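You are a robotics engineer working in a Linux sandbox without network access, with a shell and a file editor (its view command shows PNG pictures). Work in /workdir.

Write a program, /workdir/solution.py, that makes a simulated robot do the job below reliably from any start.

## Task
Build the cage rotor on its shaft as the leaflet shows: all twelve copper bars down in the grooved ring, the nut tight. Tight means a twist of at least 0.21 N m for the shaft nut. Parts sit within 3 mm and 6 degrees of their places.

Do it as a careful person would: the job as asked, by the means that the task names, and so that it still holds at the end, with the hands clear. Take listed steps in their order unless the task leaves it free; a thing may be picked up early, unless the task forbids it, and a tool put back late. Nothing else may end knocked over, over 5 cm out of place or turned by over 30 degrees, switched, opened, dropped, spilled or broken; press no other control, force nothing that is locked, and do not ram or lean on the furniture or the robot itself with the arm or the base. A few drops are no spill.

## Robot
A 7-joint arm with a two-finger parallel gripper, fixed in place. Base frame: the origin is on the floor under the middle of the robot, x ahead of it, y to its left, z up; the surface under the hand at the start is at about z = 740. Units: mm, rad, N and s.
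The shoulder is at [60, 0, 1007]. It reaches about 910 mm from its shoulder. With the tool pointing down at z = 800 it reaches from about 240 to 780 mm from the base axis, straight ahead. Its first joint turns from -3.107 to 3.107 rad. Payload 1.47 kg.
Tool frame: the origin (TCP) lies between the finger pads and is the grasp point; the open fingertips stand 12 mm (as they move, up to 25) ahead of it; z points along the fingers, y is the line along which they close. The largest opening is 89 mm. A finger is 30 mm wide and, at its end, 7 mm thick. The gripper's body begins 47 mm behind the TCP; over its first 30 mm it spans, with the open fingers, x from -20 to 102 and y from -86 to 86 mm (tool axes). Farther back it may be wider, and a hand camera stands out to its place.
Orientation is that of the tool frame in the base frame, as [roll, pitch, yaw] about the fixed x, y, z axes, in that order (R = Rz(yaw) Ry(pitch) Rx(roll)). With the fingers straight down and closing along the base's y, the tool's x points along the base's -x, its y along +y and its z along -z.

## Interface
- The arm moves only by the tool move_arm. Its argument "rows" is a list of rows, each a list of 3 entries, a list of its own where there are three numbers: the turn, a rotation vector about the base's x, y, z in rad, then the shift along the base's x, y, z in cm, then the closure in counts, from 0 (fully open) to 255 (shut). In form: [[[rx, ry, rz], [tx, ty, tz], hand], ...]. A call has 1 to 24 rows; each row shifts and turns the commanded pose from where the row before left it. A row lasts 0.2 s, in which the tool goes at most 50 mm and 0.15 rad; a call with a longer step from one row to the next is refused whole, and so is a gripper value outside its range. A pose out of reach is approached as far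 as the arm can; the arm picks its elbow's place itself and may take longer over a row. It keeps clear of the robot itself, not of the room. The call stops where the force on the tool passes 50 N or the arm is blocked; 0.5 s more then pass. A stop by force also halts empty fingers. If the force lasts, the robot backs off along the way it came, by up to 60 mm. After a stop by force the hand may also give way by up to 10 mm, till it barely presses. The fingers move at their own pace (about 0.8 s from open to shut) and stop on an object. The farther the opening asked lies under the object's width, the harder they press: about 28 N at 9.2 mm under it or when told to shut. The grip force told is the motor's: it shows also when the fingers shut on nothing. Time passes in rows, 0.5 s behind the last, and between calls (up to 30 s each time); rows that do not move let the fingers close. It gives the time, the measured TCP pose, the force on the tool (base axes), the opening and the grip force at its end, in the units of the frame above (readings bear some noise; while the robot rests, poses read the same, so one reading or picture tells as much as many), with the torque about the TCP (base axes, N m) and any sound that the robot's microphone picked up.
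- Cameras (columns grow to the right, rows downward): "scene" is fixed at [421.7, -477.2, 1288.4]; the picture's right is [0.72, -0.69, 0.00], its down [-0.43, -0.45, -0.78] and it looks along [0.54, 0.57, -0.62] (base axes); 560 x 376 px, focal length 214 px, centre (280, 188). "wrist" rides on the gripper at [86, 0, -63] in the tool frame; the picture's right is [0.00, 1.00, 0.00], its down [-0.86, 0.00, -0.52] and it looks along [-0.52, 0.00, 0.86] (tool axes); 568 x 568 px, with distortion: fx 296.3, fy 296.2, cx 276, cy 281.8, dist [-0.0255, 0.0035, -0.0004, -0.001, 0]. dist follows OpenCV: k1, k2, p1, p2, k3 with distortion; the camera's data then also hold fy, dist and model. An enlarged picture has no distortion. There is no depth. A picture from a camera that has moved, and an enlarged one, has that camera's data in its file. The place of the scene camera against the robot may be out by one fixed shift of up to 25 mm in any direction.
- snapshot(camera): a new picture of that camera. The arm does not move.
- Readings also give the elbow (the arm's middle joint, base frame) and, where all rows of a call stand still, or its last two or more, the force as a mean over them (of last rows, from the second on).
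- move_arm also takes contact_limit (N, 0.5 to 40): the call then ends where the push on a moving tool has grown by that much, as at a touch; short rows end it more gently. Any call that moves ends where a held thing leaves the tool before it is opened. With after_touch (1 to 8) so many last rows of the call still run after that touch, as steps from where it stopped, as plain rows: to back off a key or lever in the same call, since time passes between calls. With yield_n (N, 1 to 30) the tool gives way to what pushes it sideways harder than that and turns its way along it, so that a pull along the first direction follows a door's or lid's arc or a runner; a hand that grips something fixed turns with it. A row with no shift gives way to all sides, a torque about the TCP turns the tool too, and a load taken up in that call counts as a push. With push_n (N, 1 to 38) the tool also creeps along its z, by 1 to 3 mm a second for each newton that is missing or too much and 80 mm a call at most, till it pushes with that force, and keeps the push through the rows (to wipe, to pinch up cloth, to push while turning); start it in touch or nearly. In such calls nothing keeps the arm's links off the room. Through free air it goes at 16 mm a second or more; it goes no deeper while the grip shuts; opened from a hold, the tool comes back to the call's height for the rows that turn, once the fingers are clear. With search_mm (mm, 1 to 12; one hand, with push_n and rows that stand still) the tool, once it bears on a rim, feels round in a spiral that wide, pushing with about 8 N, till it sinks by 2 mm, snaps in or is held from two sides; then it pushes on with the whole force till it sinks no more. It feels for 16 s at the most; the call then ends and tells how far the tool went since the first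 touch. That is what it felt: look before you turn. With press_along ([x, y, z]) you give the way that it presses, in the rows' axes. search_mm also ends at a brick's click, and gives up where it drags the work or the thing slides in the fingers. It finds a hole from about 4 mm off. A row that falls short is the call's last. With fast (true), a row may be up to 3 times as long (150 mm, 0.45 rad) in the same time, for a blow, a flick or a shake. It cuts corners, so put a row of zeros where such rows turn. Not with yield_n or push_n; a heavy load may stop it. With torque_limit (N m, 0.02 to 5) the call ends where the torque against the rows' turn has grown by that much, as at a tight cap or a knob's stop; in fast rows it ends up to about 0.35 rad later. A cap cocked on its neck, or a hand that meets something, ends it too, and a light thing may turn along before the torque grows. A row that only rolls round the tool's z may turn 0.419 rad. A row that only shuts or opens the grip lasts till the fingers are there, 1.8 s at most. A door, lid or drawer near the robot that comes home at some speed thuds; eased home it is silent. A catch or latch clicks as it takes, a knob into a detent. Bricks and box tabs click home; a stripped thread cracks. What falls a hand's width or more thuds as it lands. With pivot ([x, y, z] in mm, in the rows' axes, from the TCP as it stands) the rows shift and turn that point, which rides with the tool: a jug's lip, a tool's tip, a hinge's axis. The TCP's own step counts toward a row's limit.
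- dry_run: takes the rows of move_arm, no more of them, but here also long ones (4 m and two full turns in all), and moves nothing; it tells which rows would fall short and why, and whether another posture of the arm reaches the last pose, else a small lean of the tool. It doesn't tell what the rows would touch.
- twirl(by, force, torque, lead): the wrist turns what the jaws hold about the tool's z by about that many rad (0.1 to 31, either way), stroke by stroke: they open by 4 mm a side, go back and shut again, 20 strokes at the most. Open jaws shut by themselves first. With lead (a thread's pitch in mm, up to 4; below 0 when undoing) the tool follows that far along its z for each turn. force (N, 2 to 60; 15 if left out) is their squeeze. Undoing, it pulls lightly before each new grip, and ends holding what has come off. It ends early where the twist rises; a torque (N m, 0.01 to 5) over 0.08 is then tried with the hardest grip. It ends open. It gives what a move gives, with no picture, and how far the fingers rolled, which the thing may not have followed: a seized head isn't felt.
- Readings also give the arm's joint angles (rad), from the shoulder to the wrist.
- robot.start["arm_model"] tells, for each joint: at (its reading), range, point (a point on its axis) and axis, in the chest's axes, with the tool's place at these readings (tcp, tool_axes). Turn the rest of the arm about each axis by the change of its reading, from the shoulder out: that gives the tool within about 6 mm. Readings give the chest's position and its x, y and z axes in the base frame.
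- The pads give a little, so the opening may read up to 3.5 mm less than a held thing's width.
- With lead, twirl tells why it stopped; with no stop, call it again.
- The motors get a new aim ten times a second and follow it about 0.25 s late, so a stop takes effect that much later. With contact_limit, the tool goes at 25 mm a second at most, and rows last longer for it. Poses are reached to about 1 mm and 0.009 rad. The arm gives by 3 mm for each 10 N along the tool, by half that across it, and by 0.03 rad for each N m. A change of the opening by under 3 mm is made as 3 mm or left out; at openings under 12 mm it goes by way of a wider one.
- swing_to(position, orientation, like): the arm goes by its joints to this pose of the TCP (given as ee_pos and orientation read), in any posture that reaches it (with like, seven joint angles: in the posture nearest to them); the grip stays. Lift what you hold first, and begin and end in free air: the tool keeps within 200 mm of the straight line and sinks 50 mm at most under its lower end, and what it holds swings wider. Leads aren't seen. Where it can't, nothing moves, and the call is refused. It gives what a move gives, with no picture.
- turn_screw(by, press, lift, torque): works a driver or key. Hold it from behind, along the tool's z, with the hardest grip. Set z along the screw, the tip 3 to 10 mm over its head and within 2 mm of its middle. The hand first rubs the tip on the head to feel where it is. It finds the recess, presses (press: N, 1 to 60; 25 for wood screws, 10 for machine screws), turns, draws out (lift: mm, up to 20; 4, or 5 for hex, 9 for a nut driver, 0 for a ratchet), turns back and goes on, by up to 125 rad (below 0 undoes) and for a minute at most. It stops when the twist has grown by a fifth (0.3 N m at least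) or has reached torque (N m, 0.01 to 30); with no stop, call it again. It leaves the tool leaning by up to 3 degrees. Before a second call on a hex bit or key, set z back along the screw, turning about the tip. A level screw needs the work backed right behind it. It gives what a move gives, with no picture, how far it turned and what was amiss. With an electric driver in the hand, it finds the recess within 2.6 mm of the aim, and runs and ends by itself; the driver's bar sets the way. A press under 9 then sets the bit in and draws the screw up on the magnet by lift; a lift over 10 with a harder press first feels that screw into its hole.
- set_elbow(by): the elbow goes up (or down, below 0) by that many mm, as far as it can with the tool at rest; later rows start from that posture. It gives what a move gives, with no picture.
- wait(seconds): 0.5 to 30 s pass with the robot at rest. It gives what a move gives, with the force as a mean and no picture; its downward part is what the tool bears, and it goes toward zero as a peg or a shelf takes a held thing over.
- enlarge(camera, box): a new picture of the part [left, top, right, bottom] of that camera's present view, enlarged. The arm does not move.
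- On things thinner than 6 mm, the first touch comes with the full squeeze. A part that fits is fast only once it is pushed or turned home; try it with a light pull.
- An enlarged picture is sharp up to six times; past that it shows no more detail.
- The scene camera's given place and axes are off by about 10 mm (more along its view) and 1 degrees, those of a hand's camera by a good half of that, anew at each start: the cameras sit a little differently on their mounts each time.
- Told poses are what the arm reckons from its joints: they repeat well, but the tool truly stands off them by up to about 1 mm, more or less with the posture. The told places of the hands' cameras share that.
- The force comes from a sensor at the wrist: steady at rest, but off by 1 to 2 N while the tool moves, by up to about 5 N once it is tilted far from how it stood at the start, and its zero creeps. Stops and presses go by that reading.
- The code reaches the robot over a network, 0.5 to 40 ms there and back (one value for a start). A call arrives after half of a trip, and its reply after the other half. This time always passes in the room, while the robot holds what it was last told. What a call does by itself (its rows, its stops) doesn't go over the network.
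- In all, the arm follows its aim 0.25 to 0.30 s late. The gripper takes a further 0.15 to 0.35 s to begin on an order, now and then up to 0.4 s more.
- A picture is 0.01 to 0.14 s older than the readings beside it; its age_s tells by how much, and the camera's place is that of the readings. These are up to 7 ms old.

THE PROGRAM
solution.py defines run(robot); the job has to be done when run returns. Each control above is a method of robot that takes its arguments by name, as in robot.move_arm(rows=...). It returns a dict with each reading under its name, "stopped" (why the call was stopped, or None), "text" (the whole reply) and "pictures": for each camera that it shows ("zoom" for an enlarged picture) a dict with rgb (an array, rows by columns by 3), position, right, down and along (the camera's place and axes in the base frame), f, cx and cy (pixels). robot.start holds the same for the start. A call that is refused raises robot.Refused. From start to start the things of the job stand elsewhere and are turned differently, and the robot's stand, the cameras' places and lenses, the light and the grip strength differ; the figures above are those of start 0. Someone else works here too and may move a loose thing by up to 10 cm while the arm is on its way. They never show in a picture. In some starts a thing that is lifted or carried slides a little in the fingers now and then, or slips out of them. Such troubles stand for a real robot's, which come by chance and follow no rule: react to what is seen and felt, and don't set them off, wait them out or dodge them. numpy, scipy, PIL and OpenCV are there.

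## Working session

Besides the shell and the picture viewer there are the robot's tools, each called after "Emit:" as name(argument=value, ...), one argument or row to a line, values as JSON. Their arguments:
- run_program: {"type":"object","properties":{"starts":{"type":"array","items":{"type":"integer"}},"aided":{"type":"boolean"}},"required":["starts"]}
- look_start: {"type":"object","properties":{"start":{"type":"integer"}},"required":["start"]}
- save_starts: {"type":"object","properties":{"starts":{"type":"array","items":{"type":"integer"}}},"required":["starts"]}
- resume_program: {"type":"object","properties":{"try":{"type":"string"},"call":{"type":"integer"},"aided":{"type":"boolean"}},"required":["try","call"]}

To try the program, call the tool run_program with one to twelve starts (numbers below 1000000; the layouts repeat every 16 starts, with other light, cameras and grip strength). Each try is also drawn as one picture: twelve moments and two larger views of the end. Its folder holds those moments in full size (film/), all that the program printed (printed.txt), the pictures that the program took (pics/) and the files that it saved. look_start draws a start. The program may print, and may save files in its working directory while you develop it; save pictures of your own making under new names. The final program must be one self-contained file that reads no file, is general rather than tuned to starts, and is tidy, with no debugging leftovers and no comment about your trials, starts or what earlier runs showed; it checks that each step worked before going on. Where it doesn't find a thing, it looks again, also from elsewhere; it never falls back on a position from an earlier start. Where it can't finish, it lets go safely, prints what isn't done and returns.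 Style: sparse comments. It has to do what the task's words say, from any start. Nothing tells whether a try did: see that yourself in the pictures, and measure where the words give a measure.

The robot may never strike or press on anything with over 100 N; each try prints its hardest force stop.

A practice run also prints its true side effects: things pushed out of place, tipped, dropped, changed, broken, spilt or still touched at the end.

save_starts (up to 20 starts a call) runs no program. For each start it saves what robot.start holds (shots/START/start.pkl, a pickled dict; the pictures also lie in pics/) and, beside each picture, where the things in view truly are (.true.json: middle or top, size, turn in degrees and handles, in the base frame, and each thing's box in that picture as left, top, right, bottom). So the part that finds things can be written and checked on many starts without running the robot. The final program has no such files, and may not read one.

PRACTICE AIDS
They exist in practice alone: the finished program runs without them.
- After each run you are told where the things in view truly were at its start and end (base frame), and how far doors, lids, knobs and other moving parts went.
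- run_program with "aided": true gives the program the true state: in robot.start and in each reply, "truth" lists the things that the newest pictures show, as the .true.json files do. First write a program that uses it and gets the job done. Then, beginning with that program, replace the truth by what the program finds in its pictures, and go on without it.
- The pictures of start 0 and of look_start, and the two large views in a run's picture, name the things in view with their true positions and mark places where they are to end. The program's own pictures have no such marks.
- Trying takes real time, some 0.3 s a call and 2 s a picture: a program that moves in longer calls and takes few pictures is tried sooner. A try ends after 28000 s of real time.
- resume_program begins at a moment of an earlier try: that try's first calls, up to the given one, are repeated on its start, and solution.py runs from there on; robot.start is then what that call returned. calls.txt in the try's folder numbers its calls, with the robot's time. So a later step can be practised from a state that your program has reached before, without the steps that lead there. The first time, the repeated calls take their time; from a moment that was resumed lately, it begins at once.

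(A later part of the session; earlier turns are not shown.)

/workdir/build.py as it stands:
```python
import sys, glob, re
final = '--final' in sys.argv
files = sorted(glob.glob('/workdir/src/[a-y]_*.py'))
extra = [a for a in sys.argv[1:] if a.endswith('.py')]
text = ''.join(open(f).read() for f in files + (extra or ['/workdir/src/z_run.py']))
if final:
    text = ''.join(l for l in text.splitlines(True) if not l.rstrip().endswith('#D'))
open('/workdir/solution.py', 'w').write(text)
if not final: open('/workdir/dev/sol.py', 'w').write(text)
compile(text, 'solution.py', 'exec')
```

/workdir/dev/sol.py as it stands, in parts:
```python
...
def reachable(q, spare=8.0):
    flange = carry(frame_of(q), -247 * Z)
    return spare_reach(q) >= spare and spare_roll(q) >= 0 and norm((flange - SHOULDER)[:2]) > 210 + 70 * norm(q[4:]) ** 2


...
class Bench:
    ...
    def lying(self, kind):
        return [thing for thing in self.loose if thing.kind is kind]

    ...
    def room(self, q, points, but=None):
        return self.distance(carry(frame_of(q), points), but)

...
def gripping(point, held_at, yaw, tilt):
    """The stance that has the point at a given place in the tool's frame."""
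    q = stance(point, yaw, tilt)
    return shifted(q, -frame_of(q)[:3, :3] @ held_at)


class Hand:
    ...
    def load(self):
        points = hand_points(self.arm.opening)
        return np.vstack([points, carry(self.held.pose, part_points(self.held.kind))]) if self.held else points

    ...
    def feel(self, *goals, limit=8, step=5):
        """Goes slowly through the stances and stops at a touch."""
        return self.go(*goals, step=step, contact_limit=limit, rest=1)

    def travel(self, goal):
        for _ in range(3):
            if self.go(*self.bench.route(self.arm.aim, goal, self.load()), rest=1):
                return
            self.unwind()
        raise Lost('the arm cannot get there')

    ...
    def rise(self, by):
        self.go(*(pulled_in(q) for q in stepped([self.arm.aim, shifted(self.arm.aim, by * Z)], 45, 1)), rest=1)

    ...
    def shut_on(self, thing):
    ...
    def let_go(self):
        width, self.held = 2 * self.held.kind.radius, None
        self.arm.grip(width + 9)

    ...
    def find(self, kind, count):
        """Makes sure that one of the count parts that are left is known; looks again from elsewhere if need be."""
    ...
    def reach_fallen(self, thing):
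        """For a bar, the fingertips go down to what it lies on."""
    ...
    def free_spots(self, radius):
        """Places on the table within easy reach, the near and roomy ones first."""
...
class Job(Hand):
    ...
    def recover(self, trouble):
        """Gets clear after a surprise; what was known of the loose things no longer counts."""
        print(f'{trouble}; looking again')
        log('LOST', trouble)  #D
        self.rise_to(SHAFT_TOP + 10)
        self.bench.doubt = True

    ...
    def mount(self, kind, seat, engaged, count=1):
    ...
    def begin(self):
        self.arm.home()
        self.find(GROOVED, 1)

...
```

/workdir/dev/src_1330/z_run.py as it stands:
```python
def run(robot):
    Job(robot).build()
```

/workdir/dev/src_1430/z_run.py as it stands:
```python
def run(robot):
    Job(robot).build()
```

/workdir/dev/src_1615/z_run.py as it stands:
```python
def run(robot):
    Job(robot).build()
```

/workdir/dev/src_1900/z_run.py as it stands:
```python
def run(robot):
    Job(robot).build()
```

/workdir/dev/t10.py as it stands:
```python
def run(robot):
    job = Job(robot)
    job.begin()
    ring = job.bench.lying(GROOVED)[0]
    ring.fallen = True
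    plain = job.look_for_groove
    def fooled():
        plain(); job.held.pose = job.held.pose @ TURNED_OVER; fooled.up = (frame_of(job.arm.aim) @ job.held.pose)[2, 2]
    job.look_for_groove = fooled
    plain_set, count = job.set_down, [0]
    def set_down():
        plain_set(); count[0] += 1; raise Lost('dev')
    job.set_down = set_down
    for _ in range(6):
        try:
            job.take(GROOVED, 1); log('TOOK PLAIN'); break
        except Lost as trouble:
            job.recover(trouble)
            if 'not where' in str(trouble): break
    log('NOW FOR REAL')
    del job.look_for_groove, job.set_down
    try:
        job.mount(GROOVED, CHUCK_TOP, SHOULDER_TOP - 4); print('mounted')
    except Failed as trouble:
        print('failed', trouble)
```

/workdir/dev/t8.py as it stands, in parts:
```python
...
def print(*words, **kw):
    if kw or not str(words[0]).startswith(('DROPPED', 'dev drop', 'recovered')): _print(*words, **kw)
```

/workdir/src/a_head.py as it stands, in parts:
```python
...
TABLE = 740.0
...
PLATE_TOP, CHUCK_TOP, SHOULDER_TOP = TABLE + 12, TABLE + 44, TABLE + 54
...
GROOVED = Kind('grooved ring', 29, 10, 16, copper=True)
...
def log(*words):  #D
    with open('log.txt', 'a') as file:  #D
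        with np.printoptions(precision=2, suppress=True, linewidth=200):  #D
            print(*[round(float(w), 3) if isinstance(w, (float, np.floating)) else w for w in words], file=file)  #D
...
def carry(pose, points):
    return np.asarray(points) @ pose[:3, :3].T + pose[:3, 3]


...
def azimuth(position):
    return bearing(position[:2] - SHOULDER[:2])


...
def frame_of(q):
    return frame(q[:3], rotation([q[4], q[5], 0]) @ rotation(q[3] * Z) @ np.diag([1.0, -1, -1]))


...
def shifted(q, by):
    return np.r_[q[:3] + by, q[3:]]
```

```bash
cd /workdir; for s in 7 2 9 12; do echo "== $s"; grep -v "^  #\|^sight\|^key\|^mount\|^leaflet\|   feed" runs/024_start$s/log.txt | cut -c1-150 | uniq | head -24; done
```

```text
== 7
rack [ 544.81 -375.22  770.  ] {0, 1, 2, 3, 4, 5, 6, 7, 8, 9, 10, 11} loose [('groov', [525.6, 38.6], 1.0), ('drill', [637.7, -293.4], 1.0), ('lamin',
grasp grooved ring 0.171 52.784 [516.35  40.45 766.37  -0.2   -0.18  -0.89] 74
groove 1.0 [ 0.79 -0.   -0.62]
in hand grooved ring 1.0 [-8.35 -0.05 22.23] [ 1.01 -0.05  0.53] [0.6  0.65 0.67] 
set down grooved ring 1.479 [524.74 143.7  779.48   0.3   -0.23   0.73]
LOST dev
UNWIND [-2.429, -1.014, 2.21, 0.906, 0.511, 2.229, -0.344]
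rack [ 544.91 -375.75  770.  ] {0, 1, 2, 3, 4, 5, 6, 7, 8, 9, 10, 11} loose [('groov', [469.3, 120.2], 1.0), ('drill', [637.7, -293.3], 1.0), ('lamin'
grasp grooved ring 0.0 39.424 [465.67 119.11 767.46   0.29   0.18  -0.6 ] 74
flat grooved ring [469.65 119.68 744.71] [ 0.36 -0.49 -0.29] 0.883
grasp grooved ring 0.0 39.457 [466.03 118.62 767.46   0.28   0.18  -0.6 ] 74
flat grooved ring [469.75 119.83 745.26] [0.1  0.15 0.26] 0.971
TOOK PLAIN
NOW FOR REAL
in hand grooved ring 1.0 [-10.19  -0.17  20.43] [ 0.04 -0.17 -0.02] [ 0.08 -0.29  0.06] 
set down grooved ring 0.009 [517.94  55.05 767.77   0.12   0.08  -0.62]
grasp grooved ring 0.0 80.066 [517.92  55.22 767.46   0.12   0.08  -0.62] 74
flat grooved ring [522.2   55.7  744.74] [ 0.55  0.03 -0.26] 0.932
grasp grooved ring 0.0 80.326 [518.47  55.25 767.46   0.12   0.08  -0.62] 74
flat grooved ring [522.6   55.71 745.11] [0.4  0.01 0.11] 0.932
in hand grooved ring 1.0 [-9.72 -0.15 20.66] [ 0.14 -0.15  0.16] [ 0.17 -0.59  0.14] 
in hand grooved ring 0.986 [-9.73 -0.14 20.68] [-0.    0.01  0.02] [ 0.02 -0.13  0.02] 
in hand grooved ring 0.958 [-9.73 -0.15 20.69] [ 0.   -0.01  0.01] [-0.15 -0.13 -0.11] 
in hand grooved ring 0.973 [-9.67 -0.14 20.67] [ 0.06  0.01 -0.02] [0.02 0.82 0.03] 
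== 2
rack [ 597.11 -247.61  770.  ] {0, 1, 2, 3, 4, 5, 6, 7, 8, 9, 10, 11} loose [('groov', [746.2, 155.8], 1.0), ('drill', [444.5, -90.1], 1.0), ('lamin',
UNWIND [1.087, 0.901, -1.677, 1.911, 0.908, 1.438, 1.923]
grasp grooved ring 0.0 25.75 [737.04 153.74 766.37   0.22   0.2   -0.89] 74
groove 1.0 [ 0.79  0.   -0.62]
in hand grooved ring 1.0 [-10.    -0.2   19.26] [ 0.04 -0.2  -0.85] [0.33 1.35 0.42] 
set down grooved ring 1.528 [555.74 121.11 776.71   0.24  -0.17   0.71]
LOST dev
rack [ 597.02 -247.58  770.  ] {0, 1, 2, 3, 4, 5, 6, 7, 8, 9, 10, 11} loose [('groov', [499.6, 100.9], 1.0), ('drill', [444.4, -90.4], 1.0), ('lamin',
grasp grooved ring 0.0 60.506 [495.93 100.09 767.46   0.23   0.14  -0.61] 74
flat grooved ring [500.1  101.23 745.14] [0.5  0.3  0.14] 0.935
grasp grooved ring 0.0 60.341 [496.43 100.39 767.46   0.23   0.14  -0.61] 74
flat grooved ring [500.23 101.55 745.4 ] [0.13 0.31 0.4 ] 0.987
TOOK PLAIN
NOW FOR REAL
in hand grooved ring 1.0 [-10.28  -0.25  20.28] [ 0.07 -0.25 -0.02] [ 0.08 -0.26  0.06] 
set down grooved ring 0.006 [458.58 177.71 767.63   0.42   0.26  -0.57]
grasp grooved ring 0.0 98.273 [458.32 177.88 767.46   0.42   0.26  -0.57] 74
flat grooved ring [462.78 179.27 745.36] [ 1.02 -0.14  0.36] 0.948
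grasp grooved ring 0.0 97.644 [459.34 177.74 767.46   0.42   0.26  -0.57] 74
flat grooved ring [463.21 179.29 745.64] [0.43 0.02 0.64] 0.948
in hand grooved ring 0.972 [-10.45  -0.25  20.36] [ 0.5  -0.25 -0.35] [ 0.34 -0.15  0.23] 
in hand grooved ring 0.969 [-10.45  -0.25  20.36] [0.01 0.   0.  ] [-0.02  0.   -0.03] 
in hand grooved ring 0.917 [-10.46  -0.25  20.4 ] [-0.02 -0.    0.04] [-0.16 -0.18 -0.12] 
in hand grooved ring 0.928 [-10.37  -0.24  20.36] [ 0.1   0.01 -0.04] [0.17 0.45 0.13] 
== 9
rack [ 534.84 -248.65  770.  ] {0, 1, 2, 3, 4, 5, 6, 7, 8, 9, 10, 11} loose [('groov', [484.2, 180.2], 1.0), ('drill', [682.9, 222.0], 1.0), ('lamin',
grasp grooved ring 0.171 64.387 [474.85 179.06 766.37   0.12   0.11  -0.9 ] 74
LOST the grooved ring has left the hand
rack [ 534.51 -246.87  770.  ] {0, 1, 2, 3, 4, 5, 6, 7, 8, 9, 10, 11} loose [('groov', [483.6, 180.0], 1.0), ('drill', [682.5, 222.0], 1.0), ('lamin',
UNWIND [0.654, -0.646, -0.724, 2.103, 2.285, -1.107, -2.307]
grasp grooved ring 0.0 85.501 [480.18 178.52 767.46   0.4    0.25  -0.58] 74
flat grooved ring [484.07 179.85 744.22] [ 0.43 -0.15 -0.78] 0.958
grasp grooved ring 0.0 85.067 [480.61 178.38 767.46   0.4    0.25  -0.58] 74
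flat grooved ring [484.32 179.85 744.55] [ 0.25 -0.   -0.45] 0.945
TOOK PLAIN
NOW FOR REAL
in hand grooved ring 0.944 [-10.79   0.03  21.32] [-0.3   0.03  0.57] [ 0.04 -0.32  0.03] 
set down grooved ring 0.01 [483.68 103.72 768.87   0.24   0.15  -0.61]
grasp grooved ring 0.0 46.099 [483.73 103.69 767.46   0.24   0.15  -0.61] 74
flat grooved ring [487.57 104.65 744.46] [ 0.18  0.06 -0.54] 0.935
grasp grooved ring 0.0 46.125 [483.91 103.75 767.46   0.24   0.15  -0.61] 74
flat grooved ring [487.84 104.76 744.75] [ 0.27  0.11 -0.25] 0.961
in hand grooved ring 0.944 [-9.81  0.07 20.88] [-0.02  0.07  0.42] [ 0.18 -0.28  0.14] 
in hand grooved ring 0.941 [-9.82  0.08 20.89] [-0.02  0.01  0.01] [ 0.01 -0.07  0.02] 
in hand grooved ring 0.931 [-9.8   0.08 20.93] [0.02 0.01 0.04] [-0.03 -0.36 -0.03] 
in hand grooved ring 0.98 [-10.2   -0.    21.93] [-0.39 -0.08  1.01] [-0.49  0.34 -0.34] 
on shaft grooved ring 0.981 [-0.1  -0.38 -0.39] 0.0
== 12
rack [ 541.45 -402.8   770.  ] {0, 1, 2, 3, 4, 5, 6, 7, 8, 9, 10, 11} loose [('groov', [426.0, -210.0], 1.0), ('drill', [700.9, -131.1], 1.0), ('lamin
UNWIND [-1.119, 0.229, 0.885, 1.904, -0.204, 1.094, -2.412]
grasp grooved ring 0.343 50.067 [ 421.58 -201.66  766.37   -1.08   -0.8    -0.43] 74
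groove 0.986 [ 0.79  0.   -0.62]
in hand grooved ring 1.0 [-8.83 -0.14 23.2 ] [ 2.99 -0.14  2.53] [0.61 0.13 0.2 ] SLIDE
set down grooved ring 1.471 [470.27 213.43 779.81   0.48  -0.35   0.68]
LOST dev
UNWIND [-0.042, 0.874, 0.906, 1.171, -0.417, 2.107, 0.36]
rack [ 541.4  -402.94  770.  ] {0, 1, 2, 3, 4, 5, 6, 7, 8, 9, 10, 11} loose [('groov', [412.1, 189.9], 1.0), ('drill', [700.9, -131.2], 1.0), ('lamin'
grasp grooved ring 0.0 38.607 [408.77 188.09 767.46   0.49   0.3   -0.55] 74
flat grooved ring [413.67 188.24 743.93] [ 1.59 -1.64 -1.07] 0.917
grasp grooved ring 0.0 37.615 [410.35 186.47 767.46   0.49   0.3   -0.55] 74
flat grooved ring [414.24 187.87 744.19] [ 0.57 -0.36 -0.81] 0.956
TOOK PLAIN
NOW FOR REAL
in hand grooved ring 0.986 [-11.44   0.05  22.07] [-0.47  0.05  0.9 ] [-0.1  -0.49 -0.08] 
set down grooved ring 0.015 [491.7  162.55 770.01   0.36   0.22  -0.59]
grasp grooved ring 0.0 41.7 [491.67 162.48 767.46   0.36   0.22  -0.59] 74
flat grooved ring [496.05 164.09 744.  ] [ 0.86  0.28 -1.  ] 0.922
grasp grooved ring 0.0 42.256 [492.53 162.76 767.46   0.36   0.22  -0.59] 74
flat grooved ring [496.37 163.87 744.17] [ 0.32 -0.22 -0.83] 0.974
in hand grooved ring 1.0 [-10.56   0.03  21.52] [-0.64  0.03  1.04] [ 0.15 -0.65  0.12] 
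in hand grooved ring 0.986 [-10.55   0.04  21.52] [ 0.01  0.   -0.01] [ 0.01  0.09 -0.01] 
in hand grooved ring 0.972 [-10.52   0.04  21.52] [0.03 0.   0.  ] [ 0.   -0.14 -0.01] 
```

```bash
cd /workdir && cat > dev/t10.py <<'E'
def run(robot):
    job = Job(robot)
    job.begin()
    for _ in range(4):
        try:
            job.find(GROOVED, 1); ring = job.bench.lying(GROOVED)[0]
            ring.fallen = True
            job.reach_fallen(ring); job.bench.loose.remove(ring); job.shut_on(ring); job.rise(30)
            for place, turn in itertools.product(job.free_spots(45), (1.5, -1.5, 2.2, -2.2)):
                q = gripping(place, job.held.place, azimuth(place) + turn, -1.12)
                q = shifted(q, (TABLE + 4 - carry(frame_of(q), job.load())[:, 2].min()) * Z)
                if reachable(q) and job.bench.room(q, job.load()) > 20: break
            job.travel(shifted(q, 25 * Z)); job.feel(q); job.let_go(); job.rise(40)
            job.recover('dev'); break
        except Lost as trouble:
            job.recover(trouble)
    log('NOW FOR REAL')
    try:
        job.mount(GROOVED, CHUCK_TOP, SHOULDER_TOP - 4); print('mounted')
    except Failed as trouble:
        print('failed', trouble)
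E
python3 build.py dev/t10.py
```

```text
(no output)
```

Emit:
run_program(
  starts=[7,2,12],
  aided=true,
)

```text
start 7: the program ran to its end; ended at 289 s after 169 calls; force stops 0; side effects: none; picture: runs/025_start7/film.png
truly, at the start (base frame, mm): grooved end ring middle [527.0, 38.0, 745.0], turned -99.0 degrees; lamination pack middle [621.0, -102.0, 747.0], turned -163.0 degrees; lamination pack middle [362.0, 144.0, 747.0], turned -116.0 degrees; lamination pack middle [659.0, 106.0, 747.0], turned -152.0 degrees; lamination pack middle [326.0, -105.0, 747.0], turned 23.0 degrees; copper bar middle [517.0, -298.0, 783.0], turned -85.0 degrees; copper bar middle [520.0, -330.0, 783.0], turned -85.0 degrees; copper bar middle [523.0, -362.0, 783.0], turned -85.0 degrees; copper bar middle [526.0, -394.0, 783.0], turned -85.0 degrees; copper bar middle [528.0, -426.0, 783.0], turned -85.0 degrees; copper bar middle [531.0, -458.0, 783.0], turned -85.0 degrees; copper bar middle [561.0, -295.0, 783.0], turned -85.0 degrees; copper bar middle [564.0, -326.0, 783.0], turned -85.0 degrees; copper bar middle [567.0, -358.0, 783.0], turned -85.0 degrees; copper bar middle [569.0, -390.0, 783.0], turned -85.0 degrees; copper bar middle [572.0, -422.0, 783.0], turned -85.0 degrees
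truly, at the end (base frame, mm): grooved end ring middle [525.0, -181.0, 789.0], turned 165.0 degrees; lamination pack middle [621.0, -102.0, 747.0], turned -163.0 degrees; lamination pack middle [362.0, 144.0, 747.0], turned -116.0 degrees; lamination pack middle [659.0, 106.0, 747.0], turned -152.0 degrees; lamination pack middle [326.0, -105.0, 747.0], turned 23.0 degrees; copper bar middle [517.0, -298.0, 783.0], turned -85.0 degrees; copper bar middle [520.0, -330.0, 783.0], turned -85.0 degrees; copper bar middle [523.0, -362.0, 783.0], turned -85.0 degrees; copper bar middle [526.0, -394.0, 783.0], turned -85.0 degrees; copper bar middle [561.0, -295.0, 783.0], turned -85.0 degrees; copper bar middle [564.0, -326.0, 783.0], turned -85.0 degrees; copper bar middle [567.0, -358.0, 783.0], turned -85.0 degrees; copper bar middle [569.0, -390.0, 783.0], turned -85.0 degrees; drilled end ring middle [639.0, -294.0, 745.0], turned -3.0 degrees; bar holder middle [546.0, -376.0, 755.0], turned -85.0 degrees; leaflet middle [861.0, -252.0, 873.0], turned -102.0 degrees
the grooved ring has left the hand; looking again
dev; looking again
the grooved ring is not where it was; looking again
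mounted

start 2: the program ran to its end; ended at 265 s after 156 calls; force stops 0; side effects: none; picture: runs/025_start2/film.png
truly, at the start (base frame, mm): grooved end ring middle [746.0, 156.0, 745.0], turned 16.0 degrees; lamination pack middle [733.0, -69.0, 747.0], turned 97.0 degrees; lamination pack middle [547.0, 320.0, 747.0], turned 122.0 degrees; lamination pack middle [680.0, 36.0, 747.0], turned 13.0 degrees; lamination pack middle [800.0, 279.0, 747.0], turned -119.0 degrees; copper bar middle [590.0, -165.0, 783.0], turned -100.0 degrees; copper bar middle [584.0, -196.0, 783.0], turned -100.0 degrees; copper bar middle [578.0, -228.0, 783.0], turned -100.0 degrees; copper bar middle [572.0, -259.0, 783.0], turned -100.0 degrees; copper bar middle [567.0, -291.0, 783.0], turned -100.0 degrees; copper bar middle [561.0, -322.0, 783.0], turned -100.0 degrees; copper bar middle [633.0, -173.0, 783.0], turned -100.0 degrees; copper bar middle [627.0, -204.0, 783.0], turned -100.0 degrees; copper bar middle [622.0, -236.0, 783.0], turned -100.0 degrees; copper bar middle [616.0, -267.0, 783.0], turned -100.0 degrees; copper bar middle [610.0, -299.0, 783.0], turned -100.0 degrees
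truly, at the end (base frame, mm): grooved end ring middle [574.0, -80.0, 789.0], turned 132.0 degrees; lamination pack middle [733.0, -69.0, 747.0], turned 97.0 degrees; lamination pack middle [547.0, 320.0, 747.0], turned 122.0 degrees; lamination pack middle [680.0, 36.0, 747.0], turned 13.0 degrees; copper bar middle [590.0, -165.0, 783.0], turned -100.0 degrees; copper bar middle [584.0, -196.0, 783.0], turned -100.0 degrees; copper bar middle [578.0, -228.0, 783.0], turned -100.0 degrees; copper bar middle [572.0, -259.0, 783.0], turned -100.0 degrees; copper bar middle [567.0, -291.0, 783.0], turned -100.0 degrees; copper bar middle [561.0, -322.0, 783.0], turned -100.0 degrees; copper bar middle [633.0, -173.0, 783.0], turned -100.0 degrees; copper bar middle [627.0, -204.0, 783.0], turned -100.0 degrees; copper bar middle [622.0, -236.0, 783.0], turned -100.0 degrees; copper bar middle [616.0, -267.0, 783.0], turned -100.0 degrees; copper bar middle [610.0, -299.0, 783.0], turned -100.0 degrees; drilled end ring middle [444.0, -90.0, 745.0], turned 99.0 degrees
dev; looking again
the grooved ring is not where it was; looking again
mounted

start 12: the program ran to its end; ended at 254 s after 147 calls; force stops 0; side effects: none; picture: runs/025_start12/film.png
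truly, at the start (base frame, mm): grooved end ring middle [427.0, -212.0, 745.0], turned 159.0 degrees; lamination pack middle [673.0, -229.0, 747.0], turned -101.0 degrees; lamination pack middle [435.0, 52.0, 747.0], turned 148.0 degrees; lamination pack middle [523.0, -11.0, 747.0], turned 4.0 degrees; lamination pack middle [634.0, 206.0, 747.0], turned 91.0 degrees; copper bar middle [541.0, -321.0, 783.0], turned -104.0 degrees; copper bar middle [533.0, -352.0, 783.0], turned -104.0 degrees; copper bar middle [526.0, -383.0, 783.0], turned -104.0 degrees; copper bar middle [518.0, -414.0, 783.0], turned -104.0 degrees; copper bar middle [511.0, -445.0, 783.0], turned -104.0 degrees; copper bar middle [503.0, -476.0, 783.0], turned -104.0 degrees; copper bar middle [584.0, -331.0, 783.0], turned -104.0 degrees; copper bar middle [576.0, -363.0, 783.0], turned -104.0 degrees; copper bar middle [568.0, -394.0, 783.0], turned -104.0 degrees; copper bar middle [561.0, -425.0, 783.0], turned -104.0 degrees; copper bar middle [553.0, -456.0, 783.0], turned -104.0 degrees
truly, at the end (base frame, mm): grooved end ring middle [575.0, -180.0, 789.0], turned -102.0 degrees; lamination pack middle [673.0, -229.0, 747.0], turned -101.0 degrees; lamination pack middle [435.0, 52.0, 747.0], turned 148.0 degrees; lamination pack middle [523.0, -11.0, 747.0], turned 4.0 degrees; copper bar middle [541.0, -321.0, 783.0], turned -104.0 degrees; copper bar middle [533.0, -352.0, 783.0], turned -104.0 degrees; copper bar middle [526.0, -383.0, 783.0], turned -104.0 degrees; copper bar middle [584.0, -331.0, 783.0], turned -104.0 degrees; copper bar middle [576.0, -363.0, 783.0], turned -104.0 degrees; copper bar middle [568.0, -394.0, 783.0], turned -104.0 degrees; drilled end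 ring middle [702.0, -131.0, 745.0], turned 56.0 degrees; shaft nut middle [680.0, -318.0, 746.0], turned 137.0 degrees; bar holder middle [543.0, -404.0, 755.0], turned -104.0 degrees; leaflet middle [897.0, -226.0, 873.0], turned -98.0 degrees
dev; looking again
the grooved ring is not where it was; looking again
mounted
```

```bash
cd /workdir && for s in 7 2 12; do echo "== $s"; sed -n '/NOW FOR/,$p' runs/025_start$s/log.txt | grep -v "^  #\|^sight\|^key\|^mount\|^leaflet\|   feed\|^rack\|UNWIND" | cut -c1-130 | uniq | head -22; done
```

```text
== 7
NOW FOR REAL
grasp grooved ring 0.0 39.569 [491.3  163.12 767.46   0.36   0.22  -0.59] 74
flat grooved ring [495.13 164.13 745.  ] [ 0.31 -0.32  0.  ] 0.25
LOST the grooved ring is not where it was
hunt grooved ring [[495.0, 164.0], [495.0, 164.0], [495.0, 164.0]]
fallen grooved ring [495.08 164.2  744.46] [ 0.   -0.01  1.  ] support 1.0 colour 1.0
grasp grooved ring 0.171 10.379 [485.69 163.44 765.83   0.08   0.07  -0.9 ] 74
groove 0.333 [ 0.79  0.01 -0.62]
in hand grooved ring 1.0 [-10.28  -0.13  19.56] [ 0.24 -0.13 -0.22] [-0.12 -0.73 -0.15] 
set down grooved ring 1.492 [519.9   27.5  776.91   0.06  -0.04   0.73]
hunt grooved ring [[500.0, 20.0], [500.0, 19.0], [498.0, 31.0], [498.0, 31.0]]
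fallen grooved ring [496.61  26.73 769.2 ] [-1.   -0.07  0.  ] support 0.98 colour 0.999
grasp grooved ring 0.003 91.882 [496.61  26.73 787.4    0.07   0.    -0.  ] 74
groove 0.33 [ 1.  0. -0.]
in hand grooved ring 1.0 [ 1.17 -0.1  18.32] [ 0.45 -0.1   0.18] [-11.71   0.33  -0.04] 
set down grooved ring 0.809 [515.61 140.84 778.43   0.3   -0.23   0.73]
grasp grooved ring 0.0 47.007 [512.45 139.99 767.46   0.3    0.19  -0.6 ] 74
flat grooved ring [516.98 141.   744.91] [ 0.93 -0.1  -0.09] 0.948
grasp grooved ring 0.0 47.512 [513.38 139.89 767.46   0.3    0.19  -0.6 ] 74
flat grooved ring [517.   141.18 745.24] [0.02 0.17 0.24] 0.961
in hand grooved ring 0.972 [-14.7   -0.06  25.83] [-4.2  -0.06  4.75] [ 0.27 -6.8   0.43] SLIDE
in hand grooved ring 0.986 [-14.72  -0.04  25.85] [-0.02  0.02  0.03] [-0.1  -0.19 -0.06] 
== 2
NOW FOR REAL
grasp grooved ring 0.0 46.934 [634.55 154.19 767.46   0.26   0.16  -0.61] 74
flat grooved ring [638.1  155.66 745.  ] [-0.08  0.49  0.  ] 0.25
LOST the grooved ring is not where it was
hunt grooved ring [[638.0, 155.0], [652.0, -171.0], [637.0, 155.0]]
fallen grooved ring [638.11 155.77 744.32] [ 0.   -0.01 -1.  ] support 1.0 colour 1.0
grasp grooved ring 0.0 47.912 [629.02 153.32 765.69   0.26   0.24  -0.88] 74
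groove 0.333 [ 0.79 -0.01 -0.61]
in hand grooved ring 1.0 [-10.44  -0.22  18.93] [ 0.74 -0.22 -0.21] [0.44 0.21 0.64] 
set down grooved ring 1.501 [555.85 121.11 776.16   0.24  -0.17   0.71]
hunt grooved ring [[539.0, 117.0], [652.0, -171.0], [539.0, 117.0], [537.0, 128.0]]
fallen grooved ring [532.99 118.72 769.25] [-0.97 -0.25  0.  ] support 0.978 colour 1.0
grasp grooved ring 0.002 86.072 [532.99 118.72 787.44   0.25   0.    -0.  ] 74
groove 0.337 [ 1. -0. -0.]
in hand grooved ring 0.981 [ 0.76 -0.28 19.39] [-0.11 -0.28  1.38] [8.52 0.6  0.09] 
set down grooved ring 0.815 [483.99 159.29 778.99   0.36  -0.27   0.72]
grasp grooved ring 0.0 98.445 [481.36 157.49 767.46   0.36   0.22  -0.59] 74
flat grooved ring [484.98 159.76 744.93] [ 0.09  0.95 -0.07] 0.961
grasp grooved ring 0.0 97.606 [481.46 158.43 767.46   0.36   0.22  -0.59] 74
flat grooved ring [484.89 160.16 745.4 ] [-0.1  0.4  0.4] 0.987
in hand grooved ring 1.0 [-10.51  -0.19  20.7 ] [ 0.02 -0.19 -0.05] [ 0.22 -0.4   0.15] 
in hand grooved ring 0.986 [-10.49  -0.19  20.68] [ 0.02 -0.01 -0.02] [-0.03  0.09 -0.03] 
== 12
NOW FOR REAL
grasp grooved ring 0.0 91.793 [ 386.7  -322.26  767.46   -0.78   -0.44   -0.45] 74
flat grooved ring [ 389.86 -326.28  745.  ] [ 0.49 -1.38  0.  ] 0.253
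LOST the grooved ring is not where it was
hunt grooved ring [[390.0, -324.0], [390.0, -324.0], [390.0, -324.0]]
fallen grooved ring [ 389.7  -325.15  744.89] [-0.01  0.01 -1.  ] support 1.0 colour 1.0
grasp grooved ring 0.171 85.154 [ 385.08 -316.94  766.26   -1.06   -0.79   -0.44] 74
groove 0.348 [ 0.8  -0.01 -0.61]
in hand grooved ring 1.0 [-8.01  0.13 23.56] [2.72 0.13 2.12] [0.71 1.2  0.85] SLIDE
set down grooved ring 1.475 [469.84 213.51 780.68   0.48  -0.35   0.68]
hunt grooved ring [[449.0, 205.0], [450.0, 205.0]]
fallen grooved ring [448.97 200.78 769.21] [-0.88 -0.47  0.01] support 0.966 colour 0.996
grasp grooved ring 0.006 76.88 [448.97 200.78 787.41   0.49   0.    -0.  ] 74
groove 0.33 [ 1. -0.  0.]
in hand grooved ring 0.941 [ 0.6   0.06 19.09] [0.68 0.06 0.53] [-0.95  0.77 -0.07] 
set down grooved ring 0.811 [548.4  119.58 778.61   0.24  -0.18   0.75]
grasp grooved ring 0.0 34.916 [543.18 118.5  767.46   0.24   0.15  -0.61] 74
flat grooved ring [551.29 117.7  744.61] [ 4.45 -1.69 -0.39] 0.974
grasp grooved ring 0.0 34.619 [547.63 116.82 767.46   0.24   0.15  -0.61] 74
flat grooved ring [551.31 118.31 744.95] [ 0.02  0.61 -0.05] 0.961
in hand grooved ring 0.986 [-11.08   0.13  20.83] [0.05 0.13 0.2 ] [-0.   -0.2  -0.01] 
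in hand grooved ring 0.958 [-11.08   0.13  20.82] [ 0.01  0.01 -0.01] [ 0.12 -0.04  0.08] 
```

```bash
cd /workdir && python3 build.py && cp -r src dev/src_flip
```

```text
(no output)
```

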